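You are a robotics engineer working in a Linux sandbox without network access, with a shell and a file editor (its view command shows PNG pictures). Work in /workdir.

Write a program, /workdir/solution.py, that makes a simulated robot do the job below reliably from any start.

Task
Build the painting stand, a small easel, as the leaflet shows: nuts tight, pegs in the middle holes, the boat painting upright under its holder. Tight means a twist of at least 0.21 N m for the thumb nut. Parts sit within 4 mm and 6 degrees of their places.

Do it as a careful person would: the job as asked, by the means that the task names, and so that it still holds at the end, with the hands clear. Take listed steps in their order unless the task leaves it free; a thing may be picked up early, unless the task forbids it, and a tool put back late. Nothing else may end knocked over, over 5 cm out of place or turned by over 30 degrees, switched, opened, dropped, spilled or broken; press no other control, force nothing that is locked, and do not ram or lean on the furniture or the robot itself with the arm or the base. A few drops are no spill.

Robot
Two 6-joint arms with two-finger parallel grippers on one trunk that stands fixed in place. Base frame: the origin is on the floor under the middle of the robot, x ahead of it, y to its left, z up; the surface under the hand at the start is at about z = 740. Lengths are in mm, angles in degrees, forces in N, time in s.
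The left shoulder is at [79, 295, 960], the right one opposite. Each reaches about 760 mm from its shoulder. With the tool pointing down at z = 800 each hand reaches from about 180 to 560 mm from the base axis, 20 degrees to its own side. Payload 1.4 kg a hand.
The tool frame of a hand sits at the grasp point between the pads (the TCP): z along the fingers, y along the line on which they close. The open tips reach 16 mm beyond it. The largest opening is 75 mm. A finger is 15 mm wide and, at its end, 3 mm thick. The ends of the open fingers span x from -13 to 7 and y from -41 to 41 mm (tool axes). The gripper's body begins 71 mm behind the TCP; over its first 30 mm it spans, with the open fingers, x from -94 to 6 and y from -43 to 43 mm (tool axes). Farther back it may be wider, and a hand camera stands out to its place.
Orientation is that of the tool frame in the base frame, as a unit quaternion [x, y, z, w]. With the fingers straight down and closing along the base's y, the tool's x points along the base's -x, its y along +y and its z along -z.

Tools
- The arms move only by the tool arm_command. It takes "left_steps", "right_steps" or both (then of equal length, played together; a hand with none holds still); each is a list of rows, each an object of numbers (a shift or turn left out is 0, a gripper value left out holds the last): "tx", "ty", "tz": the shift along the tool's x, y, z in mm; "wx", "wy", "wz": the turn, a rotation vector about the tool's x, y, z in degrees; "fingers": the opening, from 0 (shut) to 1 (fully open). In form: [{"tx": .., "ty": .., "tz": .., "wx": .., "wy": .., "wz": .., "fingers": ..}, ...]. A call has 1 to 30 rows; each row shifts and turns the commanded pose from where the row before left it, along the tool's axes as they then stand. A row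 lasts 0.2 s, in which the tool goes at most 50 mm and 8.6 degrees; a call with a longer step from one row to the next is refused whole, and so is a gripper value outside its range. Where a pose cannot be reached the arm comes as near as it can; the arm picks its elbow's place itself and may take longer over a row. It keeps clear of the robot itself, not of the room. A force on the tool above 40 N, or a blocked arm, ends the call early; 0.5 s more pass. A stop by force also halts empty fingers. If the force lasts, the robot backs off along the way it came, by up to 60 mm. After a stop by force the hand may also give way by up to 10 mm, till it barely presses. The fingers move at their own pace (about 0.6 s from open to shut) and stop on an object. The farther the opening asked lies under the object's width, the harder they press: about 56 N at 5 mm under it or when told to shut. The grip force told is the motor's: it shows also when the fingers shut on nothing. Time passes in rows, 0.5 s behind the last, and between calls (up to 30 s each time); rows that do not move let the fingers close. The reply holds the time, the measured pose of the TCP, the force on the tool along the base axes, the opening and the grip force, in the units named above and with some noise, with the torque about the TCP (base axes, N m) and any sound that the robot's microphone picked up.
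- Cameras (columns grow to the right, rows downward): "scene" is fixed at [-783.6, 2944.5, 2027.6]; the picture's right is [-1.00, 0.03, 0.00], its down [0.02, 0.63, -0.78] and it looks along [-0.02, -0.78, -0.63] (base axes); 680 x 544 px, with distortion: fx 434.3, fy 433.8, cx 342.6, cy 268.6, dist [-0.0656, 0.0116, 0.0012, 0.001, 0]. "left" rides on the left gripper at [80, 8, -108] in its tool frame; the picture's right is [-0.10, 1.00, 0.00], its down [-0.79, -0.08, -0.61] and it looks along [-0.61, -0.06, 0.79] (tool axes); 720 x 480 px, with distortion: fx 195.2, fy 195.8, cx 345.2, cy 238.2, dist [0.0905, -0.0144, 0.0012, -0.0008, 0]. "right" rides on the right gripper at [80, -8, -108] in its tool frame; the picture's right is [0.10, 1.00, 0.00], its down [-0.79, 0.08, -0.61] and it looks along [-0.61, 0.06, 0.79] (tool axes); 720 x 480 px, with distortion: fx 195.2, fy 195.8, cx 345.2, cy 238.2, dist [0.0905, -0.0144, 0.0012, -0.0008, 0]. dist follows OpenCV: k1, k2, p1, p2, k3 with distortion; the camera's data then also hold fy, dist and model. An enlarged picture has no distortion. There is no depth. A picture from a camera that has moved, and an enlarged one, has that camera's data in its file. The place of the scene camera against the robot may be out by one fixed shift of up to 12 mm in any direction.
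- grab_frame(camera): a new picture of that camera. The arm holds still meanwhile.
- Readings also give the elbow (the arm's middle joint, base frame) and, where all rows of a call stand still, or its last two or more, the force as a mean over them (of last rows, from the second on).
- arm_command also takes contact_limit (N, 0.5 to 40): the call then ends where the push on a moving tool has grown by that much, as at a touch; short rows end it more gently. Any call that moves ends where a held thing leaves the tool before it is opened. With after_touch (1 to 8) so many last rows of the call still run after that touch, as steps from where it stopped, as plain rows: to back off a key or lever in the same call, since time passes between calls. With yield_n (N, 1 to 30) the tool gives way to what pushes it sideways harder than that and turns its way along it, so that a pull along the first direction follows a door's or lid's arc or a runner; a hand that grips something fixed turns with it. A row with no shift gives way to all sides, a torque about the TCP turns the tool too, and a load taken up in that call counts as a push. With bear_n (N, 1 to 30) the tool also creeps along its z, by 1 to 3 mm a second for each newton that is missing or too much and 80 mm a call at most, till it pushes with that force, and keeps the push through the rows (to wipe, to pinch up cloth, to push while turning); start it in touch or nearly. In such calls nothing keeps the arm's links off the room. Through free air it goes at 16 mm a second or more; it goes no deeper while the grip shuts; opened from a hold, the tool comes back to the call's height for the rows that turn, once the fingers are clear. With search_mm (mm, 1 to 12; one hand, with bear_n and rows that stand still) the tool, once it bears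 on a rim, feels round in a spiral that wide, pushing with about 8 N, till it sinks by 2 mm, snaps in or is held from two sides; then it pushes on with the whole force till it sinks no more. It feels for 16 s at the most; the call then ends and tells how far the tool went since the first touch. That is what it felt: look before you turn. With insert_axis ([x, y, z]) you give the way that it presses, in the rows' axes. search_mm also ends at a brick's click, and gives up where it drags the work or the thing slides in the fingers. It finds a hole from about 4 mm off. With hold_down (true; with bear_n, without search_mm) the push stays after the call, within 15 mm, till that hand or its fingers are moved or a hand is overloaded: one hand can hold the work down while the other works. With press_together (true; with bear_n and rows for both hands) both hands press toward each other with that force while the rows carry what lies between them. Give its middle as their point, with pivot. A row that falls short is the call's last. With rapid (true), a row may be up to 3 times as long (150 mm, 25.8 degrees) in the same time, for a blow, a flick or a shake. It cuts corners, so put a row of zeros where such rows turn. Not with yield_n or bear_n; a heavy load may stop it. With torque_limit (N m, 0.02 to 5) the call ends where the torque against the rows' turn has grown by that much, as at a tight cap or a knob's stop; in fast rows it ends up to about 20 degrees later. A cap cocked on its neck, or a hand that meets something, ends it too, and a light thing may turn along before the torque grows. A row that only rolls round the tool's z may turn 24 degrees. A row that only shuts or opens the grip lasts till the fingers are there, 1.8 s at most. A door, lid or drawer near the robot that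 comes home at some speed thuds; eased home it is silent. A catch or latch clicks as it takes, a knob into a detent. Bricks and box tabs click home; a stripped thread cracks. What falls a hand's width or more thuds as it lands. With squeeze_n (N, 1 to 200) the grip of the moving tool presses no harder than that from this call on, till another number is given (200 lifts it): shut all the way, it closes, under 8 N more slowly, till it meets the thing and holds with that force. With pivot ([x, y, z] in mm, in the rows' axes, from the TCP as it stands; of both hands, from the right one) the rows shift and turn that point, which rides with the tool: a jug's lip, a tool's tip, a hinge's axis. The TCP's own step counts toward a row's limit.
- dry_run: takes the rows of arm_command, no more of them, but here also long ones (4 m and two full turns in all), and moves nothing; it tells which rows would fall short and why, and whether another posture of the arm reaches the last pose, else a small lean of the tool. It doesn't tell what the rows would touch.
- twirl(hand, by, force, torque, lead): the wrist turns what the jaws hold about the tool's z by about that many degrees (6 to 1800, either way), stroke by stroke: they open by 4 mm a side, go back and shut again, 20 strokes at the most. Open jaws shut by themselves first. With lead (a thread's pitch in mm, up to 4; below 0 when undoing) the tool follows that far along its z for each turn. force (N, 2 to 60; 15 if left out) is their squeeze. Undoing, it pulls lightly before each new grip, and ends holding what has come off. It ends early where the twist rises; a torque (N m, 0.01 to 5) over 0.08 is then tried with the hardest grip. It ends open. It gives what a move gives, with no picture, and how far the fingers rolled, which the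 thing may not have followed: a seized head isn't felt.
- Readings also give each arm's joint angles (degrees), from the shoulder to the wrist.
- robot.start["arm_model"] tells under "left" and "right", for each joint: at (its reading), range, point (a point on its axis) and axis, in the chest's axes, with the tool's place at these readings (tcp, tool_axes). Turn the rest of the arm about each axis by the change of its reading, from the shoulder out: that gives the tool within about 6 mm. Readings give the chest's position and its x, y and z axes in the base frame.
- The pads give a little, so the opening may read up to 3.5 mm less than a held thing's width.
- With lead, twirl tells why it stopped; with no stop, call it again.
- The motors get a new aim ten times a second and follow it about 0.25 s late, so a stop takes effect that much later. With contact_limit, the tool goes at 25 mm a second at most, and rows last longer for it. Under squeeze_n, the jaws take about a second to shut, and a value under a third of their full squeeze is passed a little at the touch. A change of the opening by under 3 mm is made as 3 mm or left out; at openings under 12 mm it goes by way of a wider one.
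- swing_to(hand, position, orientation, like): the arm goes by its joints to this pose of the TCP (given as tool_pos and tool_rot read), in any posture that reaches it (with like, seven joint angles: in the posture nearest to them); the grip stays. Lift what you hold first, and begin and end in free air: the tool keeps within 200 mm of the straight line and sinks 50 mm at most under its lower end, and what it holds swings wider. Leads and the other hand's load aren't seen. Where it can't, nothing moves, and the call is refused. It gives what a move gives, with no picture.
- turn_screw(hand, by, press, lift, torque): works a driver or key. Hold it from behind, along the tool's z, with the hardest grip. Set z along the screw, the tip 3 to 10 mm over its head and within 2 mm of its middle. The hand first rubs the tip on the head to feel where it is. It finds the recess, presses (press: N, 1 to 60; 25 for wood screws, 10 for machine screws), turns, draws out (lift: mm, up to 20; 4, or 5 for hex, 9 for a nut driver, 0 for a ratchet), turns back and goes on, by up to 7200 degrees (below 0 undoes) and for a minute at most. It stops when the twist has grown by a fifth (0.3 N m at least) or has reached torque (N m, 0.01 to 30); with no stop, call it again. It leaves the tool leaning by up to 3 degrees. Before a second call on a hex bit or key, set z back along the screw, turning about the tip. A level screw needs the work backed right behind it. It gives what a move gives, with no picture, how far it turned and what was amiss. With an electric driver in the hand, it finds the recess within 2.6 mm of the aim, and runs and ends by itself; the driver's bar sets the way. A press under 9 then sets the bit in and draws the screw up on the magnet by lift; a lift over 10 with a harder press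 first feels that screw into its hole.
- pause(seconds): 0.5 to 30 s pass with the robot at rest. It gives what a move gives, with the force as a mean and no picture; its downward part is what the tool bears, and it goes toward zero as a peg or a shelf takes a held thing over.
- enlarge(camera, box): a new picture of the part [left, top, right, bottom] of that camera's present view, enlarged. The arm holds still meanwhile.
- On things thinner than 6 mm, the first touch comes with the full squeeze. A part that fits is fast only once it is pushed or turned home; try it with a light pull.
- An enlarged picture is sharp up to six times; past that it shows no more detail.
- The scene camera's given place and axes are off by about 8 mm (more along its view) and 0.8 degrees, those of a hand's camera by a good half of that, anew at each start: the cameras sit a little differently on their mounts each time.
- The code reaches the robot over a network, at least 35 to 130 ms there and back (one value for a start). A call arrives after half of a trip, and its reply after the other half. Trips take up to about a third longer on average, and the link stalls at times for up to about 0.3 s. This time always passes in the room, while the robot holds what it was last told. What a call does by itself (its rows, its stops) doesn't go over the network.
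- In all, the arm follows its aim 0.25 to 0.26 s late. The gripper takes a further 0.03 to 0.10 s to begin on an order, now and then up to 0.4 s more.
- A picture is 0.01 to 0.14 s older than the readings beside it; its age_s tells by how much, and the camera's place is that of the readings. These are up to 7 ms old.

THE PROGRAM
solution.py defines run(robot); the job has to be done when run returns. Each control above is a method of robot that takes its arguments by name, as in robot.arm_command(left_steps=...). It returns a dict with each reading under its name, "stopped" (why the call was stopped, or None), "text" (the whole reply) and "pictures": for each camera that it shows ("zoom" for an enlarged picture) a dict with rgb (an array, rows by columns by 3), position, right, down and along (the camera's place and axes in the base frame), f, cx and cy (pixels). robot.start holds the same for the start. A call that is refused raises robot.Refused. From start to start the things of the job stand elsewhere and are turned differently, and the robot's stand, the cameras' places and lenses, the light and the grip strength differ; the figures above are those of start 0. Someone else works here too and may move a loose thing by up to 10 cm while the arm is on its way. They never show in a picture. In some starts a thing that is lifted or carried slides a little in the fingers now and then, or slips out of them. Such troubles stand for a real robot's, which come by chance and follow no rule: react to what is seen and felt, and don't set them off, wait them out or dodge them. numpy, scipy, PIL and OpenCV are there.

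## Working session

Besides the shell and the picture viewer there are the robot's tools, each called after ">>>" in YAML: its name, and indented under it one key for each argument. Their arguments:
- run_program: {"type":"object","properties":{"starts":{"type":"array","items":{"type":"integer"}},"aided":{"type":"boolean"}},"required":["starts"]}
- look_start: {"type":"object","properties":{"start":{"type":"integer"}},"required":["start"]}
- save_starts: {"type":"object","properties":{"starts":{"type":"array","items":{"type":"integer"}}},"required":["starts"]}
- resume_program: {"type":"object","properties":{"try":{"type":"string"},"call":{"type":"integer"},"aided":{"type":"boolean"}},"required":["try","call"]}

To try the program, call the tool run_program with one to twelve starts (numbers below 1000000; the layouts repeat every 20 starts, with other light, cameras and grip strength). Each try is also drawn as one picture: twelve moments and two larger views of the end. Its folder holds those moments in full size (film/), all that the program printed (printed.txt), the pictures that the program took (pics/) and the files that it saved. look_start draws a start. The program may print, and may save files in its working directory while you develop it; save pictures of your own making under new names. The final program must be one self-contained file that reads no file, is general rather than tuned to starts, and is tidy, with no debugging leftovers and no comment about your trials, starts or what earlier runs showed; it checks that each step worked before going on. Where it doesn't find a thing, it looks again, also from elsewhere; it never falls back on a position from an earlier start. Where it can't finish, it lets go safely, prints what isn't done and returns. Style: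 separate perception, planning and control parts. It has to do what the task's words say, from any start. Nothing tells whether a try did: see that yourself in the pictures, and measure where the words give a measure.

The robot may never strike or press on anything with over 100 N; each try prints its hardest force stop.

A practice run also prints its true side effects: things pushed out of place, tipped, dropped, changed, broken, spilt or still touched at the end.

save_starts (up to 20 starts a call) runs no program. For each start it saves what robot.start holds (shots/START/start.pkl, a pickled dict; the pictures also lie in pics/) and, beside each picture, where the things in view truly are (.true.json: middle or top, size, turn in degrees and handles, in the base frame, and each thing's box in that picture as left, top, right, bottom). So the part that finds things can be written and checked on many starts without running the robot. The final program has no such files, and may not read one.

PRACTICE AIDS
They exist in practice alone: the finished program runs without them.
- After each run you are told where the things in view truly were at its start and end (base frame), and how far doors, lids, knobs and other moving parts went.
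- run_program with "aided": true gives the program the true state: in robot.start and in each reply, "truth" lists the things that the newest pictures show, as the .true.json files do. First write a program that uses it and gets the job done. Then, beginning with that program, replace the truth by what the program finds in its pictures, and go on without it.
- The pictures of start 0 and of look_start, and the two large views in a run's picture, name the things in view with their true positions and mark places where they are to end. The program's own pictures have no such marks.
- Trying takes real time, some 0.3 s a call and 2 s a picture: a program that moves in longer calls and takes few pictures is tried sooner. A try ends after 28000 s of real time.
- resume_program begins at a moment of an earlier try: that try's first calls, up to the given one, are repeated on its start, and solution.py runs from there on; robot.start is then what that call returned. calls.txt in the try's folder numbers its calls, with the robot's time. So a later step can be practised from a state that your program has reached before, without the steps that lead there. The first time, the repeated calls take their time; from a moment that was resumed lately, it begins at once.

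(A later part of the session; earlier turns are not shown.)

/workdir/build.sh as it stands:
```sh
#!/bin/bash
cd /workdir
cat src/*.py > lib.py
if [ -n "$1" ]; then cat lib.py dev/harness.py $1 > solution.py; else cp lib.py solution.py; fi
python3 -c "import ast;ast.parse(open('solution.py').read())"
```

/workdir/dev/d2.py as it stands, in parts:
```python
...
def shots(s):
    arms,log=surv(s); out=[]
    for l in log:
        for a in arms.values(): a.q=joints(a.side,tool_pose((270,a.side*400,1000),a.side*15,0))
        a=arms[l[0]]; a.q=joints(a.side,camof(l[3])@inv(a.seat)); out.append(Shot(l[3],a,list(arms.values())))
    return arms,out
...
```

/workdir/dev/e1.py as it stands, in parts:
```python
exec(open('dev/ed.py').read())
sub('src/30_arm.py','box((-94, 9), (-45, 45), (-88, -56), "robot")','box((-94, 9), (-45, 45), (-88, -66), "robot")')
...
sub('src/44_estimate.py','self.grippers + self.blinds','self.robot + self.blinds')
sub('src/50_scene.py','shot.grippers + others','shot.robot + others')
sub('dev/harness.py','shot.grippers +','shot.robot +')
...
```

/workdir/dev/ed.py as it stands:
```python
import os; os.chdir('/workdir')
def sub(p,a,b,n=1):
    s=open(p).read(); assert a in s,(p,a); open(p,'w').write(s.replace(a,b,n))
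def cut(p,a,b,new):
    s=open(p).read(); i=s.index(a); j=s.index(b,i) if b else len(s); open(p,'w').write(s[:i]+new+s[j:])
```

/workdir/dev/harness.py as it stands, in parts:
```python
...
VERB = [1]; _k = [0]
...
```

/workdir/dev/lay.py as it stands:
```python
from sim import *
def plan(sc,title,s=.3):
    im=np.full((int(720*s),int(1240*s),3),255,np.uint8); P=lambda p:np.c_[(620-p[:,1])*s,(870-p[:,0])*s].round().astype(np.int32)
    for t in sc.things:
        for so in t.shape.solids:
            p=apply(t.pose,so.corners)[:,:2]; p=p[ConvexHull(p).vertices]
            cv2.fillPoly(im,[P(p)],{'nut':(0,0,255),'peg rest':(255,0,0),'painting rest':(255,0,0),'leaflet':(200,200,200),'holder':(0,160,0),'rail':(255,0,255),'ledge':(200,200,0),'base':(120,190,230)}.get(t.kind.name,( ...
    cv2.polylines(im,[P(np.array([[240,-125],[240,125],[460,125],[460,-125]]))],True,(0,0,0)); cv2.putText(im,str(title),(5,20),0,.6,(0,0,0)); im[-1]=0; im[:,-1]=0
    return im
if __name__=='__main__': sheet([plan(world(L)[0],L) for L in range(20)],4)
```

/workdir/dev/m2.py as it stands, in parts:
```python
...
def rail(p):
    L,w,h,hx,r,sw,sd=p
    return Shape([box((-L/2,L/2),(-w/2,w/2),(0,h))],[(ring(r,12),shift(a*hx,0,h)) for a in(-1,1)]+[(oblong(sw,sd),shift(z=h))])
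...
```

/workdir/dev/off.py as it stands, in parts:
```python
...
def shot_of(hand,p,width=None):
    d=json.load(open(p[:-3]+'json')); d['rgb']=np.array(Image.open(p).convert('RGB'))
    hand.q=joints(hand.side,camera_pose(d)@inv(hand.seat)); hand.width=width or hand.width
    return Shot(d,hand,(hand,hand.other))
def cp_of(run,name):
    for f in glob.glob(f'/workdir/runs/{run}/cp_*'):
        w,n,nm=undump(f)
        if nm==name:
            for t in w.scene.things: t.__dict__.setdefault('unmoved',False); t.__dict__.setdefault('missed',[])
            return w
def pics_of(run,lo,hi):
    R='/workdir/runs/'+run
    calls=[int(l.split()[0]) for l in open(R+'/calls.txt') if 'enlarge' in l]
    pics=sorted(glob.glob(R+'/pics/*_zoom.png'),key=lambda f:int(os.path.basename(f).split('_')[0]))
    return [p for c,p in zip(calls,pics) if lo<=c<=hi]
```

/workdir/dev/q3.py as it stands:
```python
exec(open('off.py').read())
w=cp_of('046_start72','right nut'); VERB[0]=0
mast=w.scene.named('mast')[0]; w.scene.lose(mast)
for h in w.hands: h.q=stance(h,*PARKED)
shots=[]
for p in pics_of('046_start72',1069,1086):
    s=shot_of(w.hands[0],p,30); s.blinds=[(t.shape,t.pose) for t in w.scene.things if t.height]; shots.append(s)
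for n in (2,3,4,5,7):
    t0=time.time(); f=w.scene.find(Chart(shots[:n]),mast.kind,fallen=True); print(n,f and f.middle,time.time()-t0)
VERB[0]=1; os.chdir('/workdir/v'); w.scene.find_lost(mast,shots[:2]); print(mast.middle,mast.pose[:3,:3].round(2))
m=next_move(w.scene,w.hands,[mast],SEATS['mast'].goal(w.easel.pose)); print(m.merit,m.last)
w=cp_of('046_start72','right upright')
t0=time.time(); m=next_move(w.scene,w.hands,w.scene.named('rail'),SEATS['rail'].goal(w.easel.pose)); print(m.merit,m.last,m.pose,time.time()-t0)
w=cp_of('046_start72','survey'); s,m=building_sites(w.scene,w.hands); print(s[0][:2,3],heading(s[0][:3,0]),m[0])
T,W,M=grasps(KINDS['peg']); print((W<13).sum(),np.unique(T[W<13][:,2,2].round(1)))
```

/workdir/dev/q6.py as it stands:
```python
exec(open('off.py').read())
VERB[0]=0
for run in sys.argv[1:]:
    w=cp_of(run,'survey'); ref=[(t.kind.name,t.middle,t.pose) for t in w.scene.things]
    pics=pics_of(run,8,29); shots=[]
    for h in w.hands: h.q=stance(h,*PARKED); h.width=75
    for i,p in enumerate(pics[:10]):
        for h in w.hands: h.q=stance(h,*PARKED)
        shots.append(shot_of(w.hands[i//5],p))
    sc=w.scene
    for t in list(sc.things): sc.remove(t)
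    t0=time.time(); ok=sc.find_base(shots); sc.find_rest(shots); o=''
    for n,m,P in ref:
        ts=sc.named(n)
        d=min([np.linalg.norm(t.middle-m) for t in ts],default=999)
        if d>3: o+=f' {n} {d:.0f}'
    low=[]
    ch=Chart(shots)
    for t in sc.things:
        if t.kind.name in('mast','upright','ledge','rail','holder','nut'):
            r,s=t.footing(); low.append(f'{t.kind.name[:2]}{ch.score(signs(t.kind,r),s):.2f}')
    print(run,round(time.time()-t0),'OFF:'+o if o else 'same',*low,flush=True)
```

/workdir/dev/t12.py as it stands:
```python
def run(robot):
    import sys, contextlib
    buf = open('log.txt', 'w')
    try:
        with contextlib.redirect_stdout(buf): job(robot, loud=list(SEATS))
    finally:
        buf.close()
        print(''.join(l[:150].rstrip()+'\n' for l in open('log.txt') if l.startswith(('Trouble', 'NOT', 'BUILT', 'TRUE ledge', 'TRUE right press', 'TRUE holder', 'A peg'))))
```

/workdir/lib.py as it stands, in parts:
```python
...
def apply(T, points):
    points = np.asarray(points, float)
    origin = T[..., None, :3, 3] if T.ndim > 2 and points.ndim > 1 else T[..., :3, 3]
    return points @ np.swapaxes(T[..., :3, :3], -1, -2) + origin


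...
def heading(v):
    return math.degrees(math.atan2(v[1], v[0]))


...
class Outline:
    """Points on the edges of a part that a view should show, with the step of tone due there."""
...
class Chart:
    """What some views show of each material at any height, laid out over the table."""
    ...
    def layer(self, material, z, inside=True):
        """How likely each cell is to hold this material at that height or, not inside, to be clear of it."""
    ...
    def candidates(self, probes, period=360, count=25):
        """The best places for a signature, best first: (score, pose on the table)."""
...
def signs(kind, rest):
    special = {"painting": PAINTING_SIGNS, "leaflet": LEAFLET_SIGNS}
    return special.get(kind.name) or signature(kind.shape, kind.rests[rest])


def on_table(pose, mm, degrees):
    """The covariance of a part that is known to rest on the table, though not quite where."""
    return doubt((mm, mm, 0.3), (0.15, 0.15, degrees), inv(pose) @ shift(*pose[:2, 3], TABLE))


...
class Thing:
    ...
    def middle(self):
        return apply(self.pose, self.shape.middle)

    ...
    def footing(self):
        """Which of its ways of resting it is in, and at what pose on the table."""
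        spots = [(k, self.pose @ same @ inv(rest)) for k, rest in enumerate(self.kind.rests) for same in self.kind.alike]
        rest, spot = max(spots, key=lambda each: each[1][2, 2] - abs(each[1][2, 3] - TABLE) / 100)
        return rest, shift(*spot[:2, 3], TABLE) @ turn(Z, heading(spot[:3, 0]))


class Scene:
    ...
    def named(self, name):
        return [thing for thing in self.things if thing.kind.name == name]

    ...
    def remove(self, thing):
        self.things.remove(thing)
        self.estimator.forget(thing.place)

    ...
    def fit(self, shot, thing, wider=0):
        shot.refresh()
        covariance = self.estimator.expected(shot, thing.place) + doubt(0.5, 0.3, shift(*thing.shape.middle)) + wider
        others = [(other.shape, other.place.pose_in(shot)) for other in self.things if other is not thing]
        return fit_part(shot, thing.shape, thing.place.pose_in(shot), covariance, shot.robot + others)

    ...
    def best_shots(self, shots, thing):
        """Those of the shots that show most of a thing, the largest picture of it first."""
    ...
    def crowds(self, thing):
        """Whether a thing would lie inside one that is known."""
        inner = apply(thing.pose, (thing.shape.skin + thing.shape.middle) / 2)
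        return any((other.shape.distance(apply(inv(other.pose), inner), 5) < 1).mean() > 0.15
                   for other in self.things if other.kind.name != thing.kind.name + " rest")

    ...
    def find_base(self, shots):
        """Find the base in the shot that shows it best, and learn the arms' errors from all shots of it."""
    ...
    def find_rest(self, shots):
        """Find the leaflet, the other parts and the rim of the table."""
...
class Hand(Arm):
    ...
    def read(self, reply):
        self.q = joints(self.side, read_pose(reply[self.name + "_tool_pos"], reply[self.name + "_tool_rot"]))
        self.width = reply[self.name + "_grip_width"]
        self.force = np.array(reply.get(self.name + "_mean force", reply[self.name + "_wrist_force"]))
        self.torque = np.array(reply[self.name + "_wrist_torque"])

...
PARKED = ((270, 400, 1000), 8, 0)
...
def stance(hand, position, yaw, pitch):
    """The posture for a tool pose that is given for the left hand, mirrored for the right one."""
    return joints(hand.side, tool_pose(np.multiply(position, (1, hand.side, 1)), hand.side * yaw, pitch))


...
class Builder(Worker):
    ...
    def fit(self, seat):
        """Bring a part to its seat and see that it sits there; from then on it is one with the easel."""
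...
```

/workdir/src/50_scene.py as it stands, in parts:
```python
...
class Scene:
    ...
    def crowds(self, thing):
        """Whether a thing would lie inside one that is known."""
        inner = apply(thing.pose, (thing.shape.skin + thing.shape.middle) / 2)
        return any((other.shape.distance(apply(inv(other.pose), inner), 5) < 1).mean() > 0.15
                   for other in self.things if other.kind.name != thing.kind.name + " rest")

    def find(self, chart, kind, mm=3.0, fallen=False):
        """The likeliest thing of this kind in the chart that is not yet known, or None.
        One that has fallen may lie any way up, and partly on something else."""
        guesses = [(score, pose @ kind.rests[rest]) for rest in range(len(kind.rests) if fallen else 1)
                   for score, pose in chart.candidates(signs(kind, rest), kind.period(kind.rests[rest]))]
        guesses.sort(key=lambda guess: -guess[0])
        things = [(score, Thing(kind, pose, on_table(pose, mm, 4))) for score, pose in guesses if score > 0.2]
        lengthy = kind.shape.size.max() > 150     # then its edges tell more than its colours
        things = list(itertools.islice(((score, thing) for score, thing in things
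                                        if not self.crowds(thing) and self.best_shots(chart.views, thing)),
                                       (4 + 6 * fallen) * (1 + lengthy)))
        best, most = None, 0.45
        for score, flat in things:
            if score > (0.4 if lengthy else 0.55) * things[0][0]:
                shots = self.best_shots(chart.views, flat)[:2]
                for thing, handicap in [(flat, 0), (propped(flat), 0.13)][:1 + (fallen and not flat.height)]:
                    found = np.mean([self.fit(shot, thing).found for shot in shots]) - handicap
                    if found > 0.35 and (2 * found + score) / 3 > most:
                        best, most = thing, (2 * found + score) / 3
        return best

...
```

```bash
cd /workdir/dev; export OMP_NUM_THREADS=1; cat > q7.py <<'E'
exec(open('off.py').read())
VERB[0]=0
run='042_start7'
w=cp_of(run,'survey'); pics=pics_of(run,8,29); shots=[]
for i,p in enumerate(pics[:10]):
    for h in w.hands: h.q=stance(h,*PARKED); h.width=75
    shots.append(shot_of(w.hands[i//5],p))
sc=w.scene; rail=sc.named('rail')[0]; sc.remove(rail); kind=rail.kind
ch=Chart(shots)
for score,pose in ch.candidates(signs(kind,0),180)[:8]:
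    t=Thing(kind,pose@kind.rests[0],on_table(pose,3,4)); b=sc.best_shots(shots,t)
    print(round(score,2),t.middle.round(),round(heading(pose[:3,0])),sc.crowds(t),[round(sc.fit(s,t).found,2) for s in b[:2]])
print(rail.middle,heading(rail.pose[:3,0]),ch.score(signs(kind,0),rail.footing()[1]),[round(sc.fit(s,rail).found,2) for s in sc.best_shots(shots,rail)])
for p in signs(kind,0): print(p[0],p[1],p[3],p[2].round().tolist())
im=np.hstack([ch.layer('wood',15.0),ch.layer('wood',15.0,False)]); cv2.imwrite('../v/b.png',cv2.resize((im*255).astype(np.uint8)[::-1,::-1],None,fx=1.5,fy=1.5))
E
python3 q7.py; grep -n "rail" ../runs/042_start7/log.txt | head -5
```

```text
0.82 [507. 162. 747.] 99 False [0.69, 0.65]
0.67 [216. -21. 747.] 81 True [0.53, 0.37]
0.62 [387. -51. 747.] 76 True [0.58, 0.41]
0.6 [378. 267. 747.] 114 True [0.15, 0.14]
0.59 [342. 306. 747.] 38 True [0.08, 0.11]
0.59 [420. 294. 747.] 90 True [0.0, 0.0]
0.58 [267. 174. 747.] 90 True [0.14, 0.13]
0.58 [342. 270. 747.] 147 True [0.1, 0.1]
[508.4 160.6 747. ] 100.29044343317995 0.79787964 [0.69, 0.65, 0.67, 0.68, 0.65, 0.62]
wood 15.0 False [[-126.0, -6.0], [-124.0, 6.0]]
wood 15.0 True [[-116.0, -10.0], [-110.0, -4.0], [-114.0, 4.0], [-106.0, 10.0]]
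wood 15.0 False [[-104.0, -20.0], [-64.0, -18.0], [-22.0, -18.0], [20.0, -18.0], [62.0, -18.0], [104.0, -18.0]]
wood 15.0 True [[-104.0, -10.0], [-64.0, 10.0], [-22.0, 10.0], [20.0, 10.0], [62.0, 10.0], [104.0, 10.0]]
wood 15.0 False [[-104.0, 18.0], [-64.0, 20.0], [-22.0, 20.0], [20.0, 20.0], [62.0, 20.0], [104.0, 20.0]]
wood 15.0 True [[106.0, -10.0], [112.0, -4.0], [108.0, 4.0], [116.0, 10.0]]
wood 15.0 False [[124.0, -6.0], [126.0, 6.0]]
1:[('base', 299, -37), ('leaflet', 700, 341), ('painting', 540, -197), ('painting rest', 540, -198), ('mast', 202, 314), ('upright', 343, 327), ('upright', 258, 269), ('rail', 508, 161), ('ledge', 413, 288), ('peg rest', 318, -295), ('peg', 314, -265), ('peg', 332, -323), ('holder', 406, -424), ('nut', 253, -399), ('nut', 226, -259)] lost []
79:[152] take rail left m=8.8 last=True at [508. 167. 761.] z=[ 1. -3. -9.] w=24.0 skew=0
80:  s26 l rail 0.56/212 [ 5.4 -1.6  2.4 -0.2 -0.2  0.2] x6 
81:  s27 l rail* 0.49/196 [-1.3  0.3 -2.   0.2  0.1  0. ] x1 
83:  s28 l rail* 0.43/196 [-0.7  0.1 -0.2  0.1 -0.1  0. ] x0 
```

View /workdir/v/b.png

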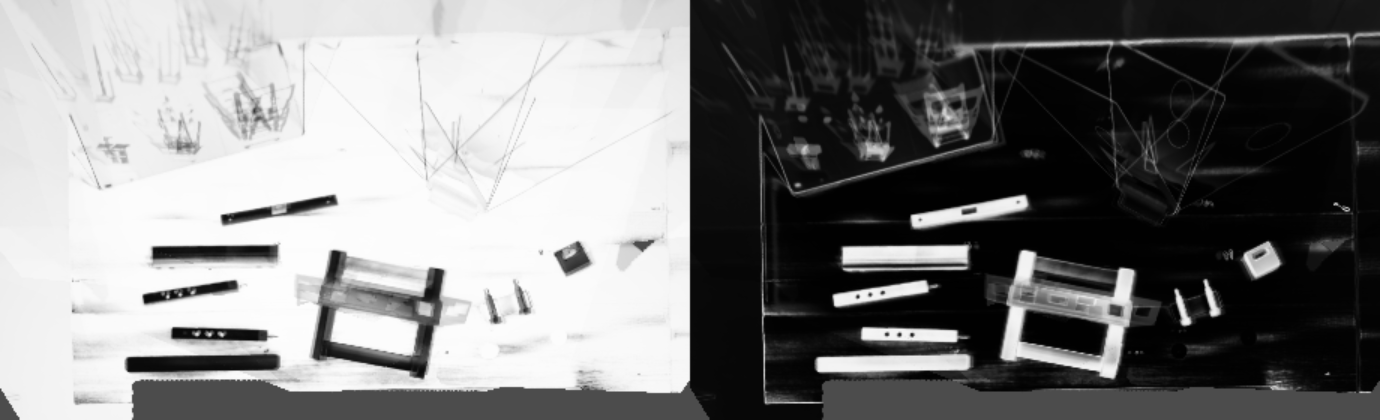

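```bash
cd /workdir/dev; export OMP_NUM_THREADS=1; cat > q7.py <<'E'
exec(open('off.py').read())
VERB[0]=0
run='042_start7'
w=cp_of(run,'survey'); pics=pics_of(run,8,29); shots=[]
for i,p in enumerate(pics[:10]):
    for h in w.hands: h.q=stance(h,*PARKED); h.width=75
    shots.append(shot_of(w.hands[i//5],p))
sc=w.scene
for t in list(sc.things): sc.remove(t)
_find=Scene.find
def f(s,ch,kind,**k):
    r=_find(s,ch,kind,**k)
    if kind.name=='rail':
        print([(t.kind.name,t.middle.round().tolist()) for t in s.things])
        for score,pose in ch.candidates(signs(kind,0),180)[:8]:
            t=Thing(kind,pose@kind.rests[0],on_table(pose,3,4)); b=sc.best_shots(shots,t)
            print(round(score,2),t.middle.round(),round(heading(pose[:3,0])),sc.crowds(t),[round(sc.fit(s,t).found,2) for s in b[:2]])
        print(r.middle)
    return r
Scene.find=f
sc.find_base(shots); sc.find_rest(shots)
E
python3 q7.py
```

```text
[('base', [299.0, -38.0, 773.0]), ('leaflet', [699.0, 341.0, 872.0]), ('painting', [539.0, -197.0, 836.0]), ('painting rest', [540.0, -197.0, 755.0]), ('mast', [201.0, 313.0, 746.0]), ('upright', [342.0, 327.0, 749.0]), ('upright', [257.0, 268.0, 749.0])]
0.83 [504. 162. 747.] 99 False [0.69, 0.66]
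0.68 [213. -21. 747.] 76 True [0.33, 0.41]
0.63 [387. -51. 747.] 76 True [0.78, 0.47]
0.61 [378. 267. 747.] 114 True [0.13, 0.15]
0.59 [339. 306. 747.] 38 True [0.08, 0.09]
0.58 [261. 174. 747.] 95 True [0.1, 0.11]
0.58 [288. 318. 747.] 66 True [0.1, 0.05]
0.57 [339. 267. 747.] 38 True [0.06, 0.08]
[351. -48. 747.]
```

```bash
cd /workdir; python3 - <<'E'
exec(open('dev/ed.py').read())
sub('src/50_scene.py','''        """Whether a thing would lie inside one that is known."""
        inner = apply(thing.pose, (thing.shape.skin + thing.shape.middle) / 2)
''','''        """Whether a thing would lie inside one that is known, or right under it."""
        inner = apply(thing.pose, (thing.shape.skin + thing.shape.middle) / 2)
        inner = np.vstack([inner, inner + 14 * Z])
''')
E
./build.sh dev/t12.py; cd dev; export OMP_NUM_THREADS=1; python3 q7.py | tail -1
(python3 q6.py 042_start10 042_start13 042_start25 042_start7 043_start22 043_start29 044_start42 044_start45 044_start46 044_start49 041_start3 > /tmp/a.txt 2>&1 &  python3 q6.py 044_start53 044_start57 045_start60 045_start66 046_start68 046_start71 046_start72 046_start75 046_start76 046_start78 040_start24 > /tmp/b.txt 2>&1; wait); cat /tmp/a.txt /tmp/b.txt | sed 's/ ma0.*//' | grep -E ' [0-9]{2,3}( |$).* [0-9]{2,3}( |$)|Error'; python3 q3.py | head -5; cat p2.py
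```

```text
[351. -48. 747.]
042_start7 18 OFF: rail 267
046_start71 21 OFF: rail 296
2 [336. 264. 754.] 4.751192092895508
3 [330. 267. 754.] 4.7902209758758545
4 [327. 237. 746.] 4.873151779174805
5 [330. 273. 754.] 5.397188901901245
7 [327. 240. 746.] 5.676096677780151
from sim import *
from lay import plan
for L in map(int,sys.argv[1:]):
    sc,H=world(L); e=sc.named('base')[0]; t0=time.time()
    if L==5: sc.add(Thing(KINDS['nut'],shift(666,8,TABLE),doubt(1,1)))
    sc.table_rim=np.array([[-1,0,130.],[1,0,-880],[0,1,-700],[0,-1,-700]])
    def do(things,goal):
        o=''
        for k in range(5):
            m=next_move(sc,H,things,goal)
            if not np.isfinite(m.merit):
                t=things[0]; d=drags(sc,H,t)
                if d is None: return o+'FAIL',t,None
                o+=f'DRAG{d[1][:2].round()}{d[0].hand.name}{d[0].merit:.0f}@{gap(d[0].pick,d[0].tool)[1]:.0f}w{d[0].width}{d[0].tool[:3,3].round()}{(t.pose@d[0].pick)[:3,2].round(1)}'; t.place.pose=shift(*d[1])@t.pose; continue
            sk=gap(m.pick,m.tool)[1]
            o+=f"{m.hand.name[0]}{m.merit:.0f}"+(f'@{sk:.0f}' if sk>1 else '')
            m.thing.place.pose=m.pose
            if m.last: return o,m.thing,m
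            o+='>'; things=[m.thing]
        return o+'FAIL',things[0],None
    S,me=building_sites(sc,H); s=S[0]; o=''
    for t in sc.things:
        if t is not e and beside(s,t)<CLEAR:
            m=move_aside(sc,H,t,s); o+=f'[{t.kind.name}:{m.merit:.0f}]'
            if m.pose is not None: t.place.pose=m.pose
    r,_,m=do([e],Goal(s)); o+=r
    fr=[(seat.kind.shape,e.pose@seat.pose) for seat in SEATS.values()]
    for t in [t for t in sc.things if t.kind.name in ('nut','holder')]:
        ea=Router(sc,H,t,fr).ease()
        if ea<4:
            o+=f' <{t.kind.name} {ea:.1f}'
            if ea<.5:
                m=move_aside(sc,H,t,e.pose); o+=f':{m.merit:.0f}'
                if not np.isfinite(m.merit):
                    p=sc.named('painting')[0]; m=move_aside(sc,H,p,e.pose); p.place.pose=m.pose; o+=f' P{m.merit:.0f}@{gap(m.pick,m.tool)[1]:.0f}{p.middle.round()}{heading(p.pose[:3,0]):.0f}'
                    m=move_aside(sc,H,t,e.pose); o+=f':{m.merit:.0f}'
                if np.isfinite(m.merit): t.place.pose=m.pose; o+=str(t.middle.round())
            o+='>'
    for name,seat in SEATS.items():
        r,t,m=do(sc.named(seat.kind.name),seat.goal(e.pose))
        o+=f" {seat.kind.name[:3]}:"+r
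        sc.things.remove(t); e.shape=e.shape.joined(t.shape,seat.pose)
    print(L,round(time.time()-t0),o,flush=True)
```

```bash
cd /workdir/dev; export OMP_NUM_THREADS=1; python3 - <<'E'
s=open('q7.py').read()
s=s.replace("run='042_start7'","run=sys.argv[1]").replace("[:8]:","[:25]:").replace("            print(round(score,2)","            if not sc.crowds(t): print(round(score,2)").replace("[round(sc.fit(s,t).found,2) for s in b[:2]]","[(round(sc.fit(s,t).found,2),sc.fit(s,t).count,len(Outline(s,t.shape,t.pose).pixels)) for s in b[:2]]").replace("        print([(t.kind.name,t.middle.round().tolist()) for t in s.things])\n","")
open('q7.py','w').write(s)
E
python3 q7.py 042_start7 & python3 q7.py 046_start71 > /tmp/a.txt; wait; cat /tmp/a.txt; cat ../src/42_fit.py
```

```text
0.83 [504. 162. 747.] 99 False [(0.69, 140, 141), (0.66, 121, 121)]
0.61 [378. 267. 747.] 114 False [(0.13, 113, 184), (0.15, 80, 132)]
0.58 [288. 318. 747.] 66 False [(0.1, 81, 148), (0.05, 71, 144)]
0.57 [339. 267. 747.] 38 False [(0.06, 78, 126), (0.08, 79, 134)]
0.57 [342. 249. 747.] 147 False [(0.07, 100, 138), (0.06, 86, 127)]
0.56 [420. 294. 747.] 90 False [(0.19, 166, 166), (0.26, 168, 166)]
0.55 [351. -48. 747.] 76 False [(0.94, 24, 152), (0.94, 22, 134)]
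0.54 [351. 135. 747.] 43 False [(0.06, 115, 144), (0.06, 105, 132)]
0.53 [ 360. -354.  747.] 128 False [(0.13, 144, 144), (0.14, 137, 139)]
0.52 [462. 147. 747.] 123 False [(0.1, 164, 160), (0.13, 125, 128)]
0.51 [255. -27. 747.] 95 False [(0.06, 99, 175), (0.07, 69, 151)]
0.51 [411. 348. 747.] 137 False [(0.12, 156, 187), (0.09, 147, 147)]
0.5 [522. 357. 747.] 175 False [(0.09, 112, 106), (0.09, 97, 123)]
0.49 [ 279. -225.  747.] 109 False [(0.11, 128, 157), (0.14, 148, 181)]
[351. -48. 747.]
0.76 [447. 285. 747.] 90 False [(0.66, 165, 164), (0.59, 171, 170)]
0.6 [504. 324. 747.] 52 False [(0.06, 154, 154), (0.06, 152, 151)]
0.59 [339. 168. 747.] 14 False [(0.07, 139, 172), (0.09, 122, 137)]
0.56 [480. 285. 747.] 28 False [(0.04, 143, 179), (0.07, 94, 125)]
0.56 [486.  -6. 747.] 90 False [(0.95, 21, 137), (0.93, 23, 132)]
0.55 [513. 261. 747.] 128 False [(0.07, 138, 137), (0.07, 149, 147)]
0.54 [504. 150. 747.] 43 False [(0.07, 96, 144), (0.08, 79, 117)]
0.53 [459. 366. 747.] 5 False [(0.12, 93, 107), (0.12, 131, 159)]
0.53 [354. 324. 747.] 24 False [(0.1, 96, 140), (0.06, 89, 134)]
0.53 [570. 291. 747.] 95 False [(0.33, 120, 128), (0.19, 157, 157)]
[486.  -6. 747.]


class Fit:
    """A part's pose as a picture tells it. information is about steps of the pose in its own
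    frame; found is the share of the due edge points that the picture shows."""

    def __init__(self, pose, information, found, count):
        self.pose, self.information, self.found, self.count = pose, information, found, count


def carry(T):
    """The matrix that tells a small step of a frame as a step of its parent frame."""
    R = T[:3, :3]
    return np.block([[R, math.radians(1) * cross_matrix(T[:3, 3]) @ R], [np.zeros((3, 3)), R]])


def doubt(mm, degrees, axes=np.eye(4)):
    """The covariance of a pose that is unsure by so much along and about the axes of a frame."""
    sigma = np.r_[np.broadcast_to(mm, 3), np.broadcast_to(degrees, 3)]
    return carry(axes) @ np.diag(sigma ** 2.0) @ carry(axes).T


def polish(view, shape, pose, expected, covariance, others, reaches):
    """Draw the part's edges onto the nearest fitting ones of the picture."""
    stiffness = np.linalg.inv(covariance)
    fit = Fit(pose, np.zeros((6, 6)), 0.0, 0)
    for reach in reaches:
        outline = Outline(view, shape, pose, others)
        if len(outline.pixels) < 8:
            break
        offsets, weights = outline.peaks(reach)
        slopes = np.stack([((view.project(apply(pose @ from_step(nudge), outline.local)) - outline.pixels)
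                            * outline.normal).sum(1) for nudge in np.eye(6) * 0.02], 1) / 0.02
        strayed = to_step(inv(expected) @ pose)
        finest = max(0.8, reach / 8, 0.3 * view.f[0] / np.linalg.norm(apply(pose, outline.local) - view.pose[:3, 3], axis=1).mean())
        step = np.zeros(6)
        for width in np.geomspace(reach / 2, finest, 8):
            misses = offsets - (slopes @ step)[:, None]
            belief = weights * np.exp(-0.5 * (misses / width) ** 2)
            support = belief.max(1)
            belief /= belief.sum(1, keepdims=True) + 0.15
            belief *= outline.share[:, None] / width ** 2
            information = slopes.T * belief.sum(1) @ slopes
            step = np.linalg.solve(information + stiffness,
                                   slopes.T @ (belief * offsets).sum(1) - stiffness @ strayed)
        pose = pose @ from_step(step)
        due = np.clip(np.linalg.norm(outline.step, axis=1) / 2.5, 0.2, 1) * outline.share ** 0.7
        fit = Fit(pose, information, float(support @ due / due.sum()), len(support))
    return fit


def slides(view, shape, pose, others, reach, count):
    """The poses, slid across the picture by up to reach pixels, whose outlines lie best on edges."""
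    outline = Outline(view, shape, pose, others, spacing=9.0)
    if len(outline.pixels) < 8:
        return []
    coarse = max(1.5, reach / 14)
    tones = cv2.resize(view.tones / CONTRAST.astype(np.float32), None, fx=1 / coarse, fy=1 / coarse,
                       interpolation=cv2.INTER_AREA)
    n = int(reach / coarse) + 1
    slopes = [np.pad(cv2.Sobel(tones, -1, dx, 1 - dx) / 4, ((n + 1,) * 2, (n + 1,) * 2, (0, 0))) for dx in (1, 0)]
    score = np.zeros((2 * n + 1, 2 * n + 1))
    for (u, v), normal, step in zip(((outline.pixels + 0.5) / coarse).astype(int) + 1, outline.normal, outline.step):
        patch = np.s_[v:v + 2 * n + 1, u:u + 2 * n + 1]
        due = np.linalg.norm(step)
        seen = (slopes[0][patch] * normal[0] + slopes[1][patch] * normal[1]) @ (step / due)
        score += np.tanh(np.maximum(seen, -0.3 * seen) / 1.5) * min(due / 2.5, 1)
    rows, cols = np.nonzero(score == ndimage.maximum_filter(score, 3))
    centre = apply(pose, outline.local.mean(0))
    pixel = view.project(centre)
    depth = (centre - view.pose[:3, 3]) @ view.pose[:3, 2]
    poses = []
    for k in np.argsort(-score[rows, cols])[:count]:
        here, there = view.rays([pixel, pixel + (np.array([cols[k], rows[k]]) - n) * coarse])
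        poses.append(shift(*(there - here) * depth) @ pose)
    return poses


def fit_part(view, shape, expected, covariance, others=()):
    """The best fit of a part near its expected pose; covariance tells how near."""
    spread = np.sqrt(np.linalg.eigvalsh((carry(shift(*-shape.middle)) @ covariance
                                         @ carry(shift(*-shape.middle)).T)[:3, :3])[-1])
    distance = np.linalg.norm(apply(expected, shape.middle) - view.pose[:3, 3])
    reach = float(np.clip(2.5 * spread * view.f[0] / distance, 4, 110))
    starts = [expected] + (slides(view, shape, expected, others, reach, 3) if reach > 6 else [])
    first = int(np.clip(reach / 2, 5, 16))
    stiffness = np.linalg.inv(covariance)

    def merit(fit):
        strayed = to_step(inv(expected) @ fit.pose)
        return fit.found - 0.003 * strayed @ stiffness @ strayed

    best = max((polish(view, shape, start, expected, covariance, others, (first, 5)) for start in starts), key=merit)
    return polish(view, shape, best.pose, expected, covariance, others, (4, 3))
```

```bash
cd /workdir; python3 - <<'E'
exec(open('dev/ed.py').read())
sub('src/50_scene.py','''        """Whether a thing would lie inside one that is known, or right under it."""
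        inner = apply(thing.pose, (thing.shape.skin + thing.shape.middle) / 2)
        inner = np.vstack([inner, inner + 14 * Z])
''','''        """Whether a thing would lie inside one that is known."""
        inner = apply(thing.pose, (thing.shape.skin + thing.shape.middle) / 2)
''')
sub('src/50_scene.py','''np.mean([self.fit(shot, thing).found for shot in shots]) - handicap''','''np.mean([self.borne_out(shot, thing) for shot in shots]) - handicap''')
sub('src/50_scene.py','''    def find(self, chart''','''    def borne_out(self, shot, thing):
        """How well a shot shows a supposed thing; less so if others would hide most of it."""
        fit = self.fit(shot, thing)
        return fit.found * min(2 * fit.count / (len(Outline(shot, thing.shape, thing.pose, shot.robot).pixels) + 1), 1)

    def find(self, chart''')
E
./build.sh dev/t12.py; cd dev; export OMP_NUM_THREADS=1
(python3 q6.py 042_start10 042_start13 042_start25 042_start7 043_start22 043_start29 044_start42 044_start45 044_start46 044_start49 041_start3 > /tmp/a.txt 2>&1 &  python3 q6.py 044_start53 044_start57 045_start60 045_start66 046_start68 046_start71 046_start72 046_start75 046_start76 046_start78 040_start24 > /tmp/b.txt 2>&1; wait); cat /tmp/a.txt /tmp/b.txt | sed 's/ ma0.*//' | grep -E ' [0-9]{2,3}( |$).* [0-9]{2,3}( |$)|Error'; python3 q3.py | head -3
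```

```text
2 [336. 264. 754.] 6.486732482910156
3 [330. 267. 754.] 6.34179162979126
4 [327. 237. 746.] 6.481666326522827
```

```bash
cd /workdir/dev; export OMP_NUM_THREADS=1; sed -i 's/print(L,round(time.time()-t0),o,flush=True)/print(L,round(time.time()-t0),s[:2,3],round(heading(s[:3,0])),o,flush=True)/' p2.py; (python3 p2.py 0 1 2 3 4 5 6 7 8 9 > /tmp/a.txt 2>&1 & python3 p2.py 10 11 12 13 14 15 16 17 18 19 > /tmp/b.txt 2>&1; wait); cat /tmp/a.txt /tmp/b.txt
```

```text
0 8 [325.  30.] -97 r13 <nut 1.0> upr:l8 upr:l8 rai:l9 nut:l5 nut:r5 mas:l7 peg:r11 peg:r9 led:l4 pai:r10@8 hol:r12>r11
1 23 [325.  15.] -97 [nut:12]r13 upr:l7 upr:l9>l9 rai:l9 nut:r4 nut:r6 mas:l7 peg:r10>r10 peg:r8 led:l4 pai:l11@8 hol:r12>r11
2 9 [325.   0.] -97 r13 <nut -1.1:3[ 502. -380.  747.]> upr:l8 upr:l9 rai:l8 nut:r5 nut:r6 mas:l7 peg:r11 peg:r9 led:l4 pai:r-5@25 hol:r10
3 14 [325.  60.] -97 [mast:5]l13 upr:l6 upr:l9>l9 rai:l9 nut:l6 nut:r6 mas:l7 peg:r11 peg:r6 led:l4 pai:r7@15 hol:r12>r11
4 12 [353.  45.] -104 l12 upr:l9 upr:l8>l9 rai:l8 nut:l6 nut:r6 mas:l7 peg:l8 peg:r8 led:l4 pai:r13 hol:r10
5 10 [395. 135.] -90 l13 <nut -inf:-inf P10@0[ 358. -340.  830.]-90:2[ 502. -140.  747.]> upr:l8 upr:l10 rai:l5 nut:l4 nut:r5 mas:l7 peg:l11 peg:r11 led:l4 pai:r15>r13 hol:r8>l6
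6 16 [325.  15.] -97 [mast:5][nut:12]l13 upr:l8 upr:l10>l9 rai:l8 nut:r4 nut:r6 mas:l7 peg:r6 peg:r9 led:l4 pai:l9>l13 hol:r11
7 22 [325. -15.] -97 l14>r13 upr:l7 upr:l10>l9 rai:l7 nut:l5 nut:r6 mas:l7 peg:r10>r10 peg:r9 led:l4 pai:r13 hol:r4
8 12 [325.   0.] -97 l13 upr:l6 upr:l9>l9 rai:l8 nut:l5 nut:r6 mas:l7 peg:r11 peg:r9 led:l4 pai:l12 hol:r11
9 13 [353. -90.] -83 [nut:12]r13 upr:l9 upr:l9 rai:l7 nut:r5 nut:r6 mas:l6 peg:r11 peg:r11 led:DRAG[-60.   0.]left2@25w44.0[-36.  -0.  23.][ 0.3  0.6 -0.8]l4 pai:r3@21>l13 hol:r8>l7
10 12 [353. -60.] -83 [mast:5]r13 upr:l8 upr:l9 rai:l7 nut:r5 nut:r6 mas:l7 peg:r11 peg:r11 led:l6>l4 pai:r8@15>l13 hol:r6
11 25 [325.   0.] -97 [mast:5]l13 upr:l5 upr:l10>l9 rai:l8 nut:l6 nut:r5 mas:l7 peg:r10>r10 peg:r9 led:l7>l5 pai:r13 hol:r12>r11
12 17 [325. -15.] -97 [nut:12]r13 upr:l8 upr:l8 rai:l8 nut:l6 nut:r6 mas:l7 peg:r10>r10 peg:r9 led:l4 pai:r11@8 hol:r10
13 12 [ 339. -105.] -90 r11 <nut -0.9:3[ 538. -220.  747.]> upr:l9 upr:l7 rai:l7 nut:r6 nut:r6 mas:l7 peg:r11 peg:r11 led:DRAG[-52.  30.]left7@8w44.0[-49.   0.  23.][ 0.1 -0.5 -0.9]l4 pai:r15>l13 hol:r8>r7
14 30 [ 339. -120.] -90 l13 upr:l6 upr:l8>l7 rai:l7 nut:r6 nut:r7>r6 mas:l6 peg:r12>l11 peg:r9 led:l6>l4 pai:r15>l13 hol:r7>r6
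15 19 [325.  30.] -97 l11 <nut -inf:-inf P14@0[ 502. -420.  830.]-90:-inf> upr:l8 upr:l10>l9 rai:l9 nut:r4 nut:FAIL mas:l7 peg:r11 peg:r9 led:l4 pai:r14>r13 hol:r12>r11
16 20 [353.  45.] -104 [rail:12][nut:11]l6 upr:l9 upr:l9 rai:l8>l8 nut:r3 nut:r6 mas:l7 peg:r11>r10 peg:r8 led:l4 pai:r13 hol:r12>r11
17 25 [ 339. -105.] -90 r13 upr:l9 upr:l8>l7 rai:l6 nut:r5 nut:r6 mas:DRAG[58. 16.]left-3@0w0[ 22. -13. 161.][-0.6 -0.1 -0.8]l7 peg:r12>l11 peg:r11 led:l4 pai:r15>l13 hol:r7>r6
18 9 [353. -90.] -83 r13 upr:l9 upr:l9 rai:l7 nut:r5 nut:r6 mas:l6 peg:r11 peg:r11 led:l4 pai:r11@8>l13 hol:r9>l8
19 20 [325.  45.] -97 r13 upr:l6 upr:l8>l9 rai:l9 nut:r4 nut:r7>r6 mas:l7 peg:r11 peg:r9 led:l6>l5 pai:r13 hol:r12>r11
```

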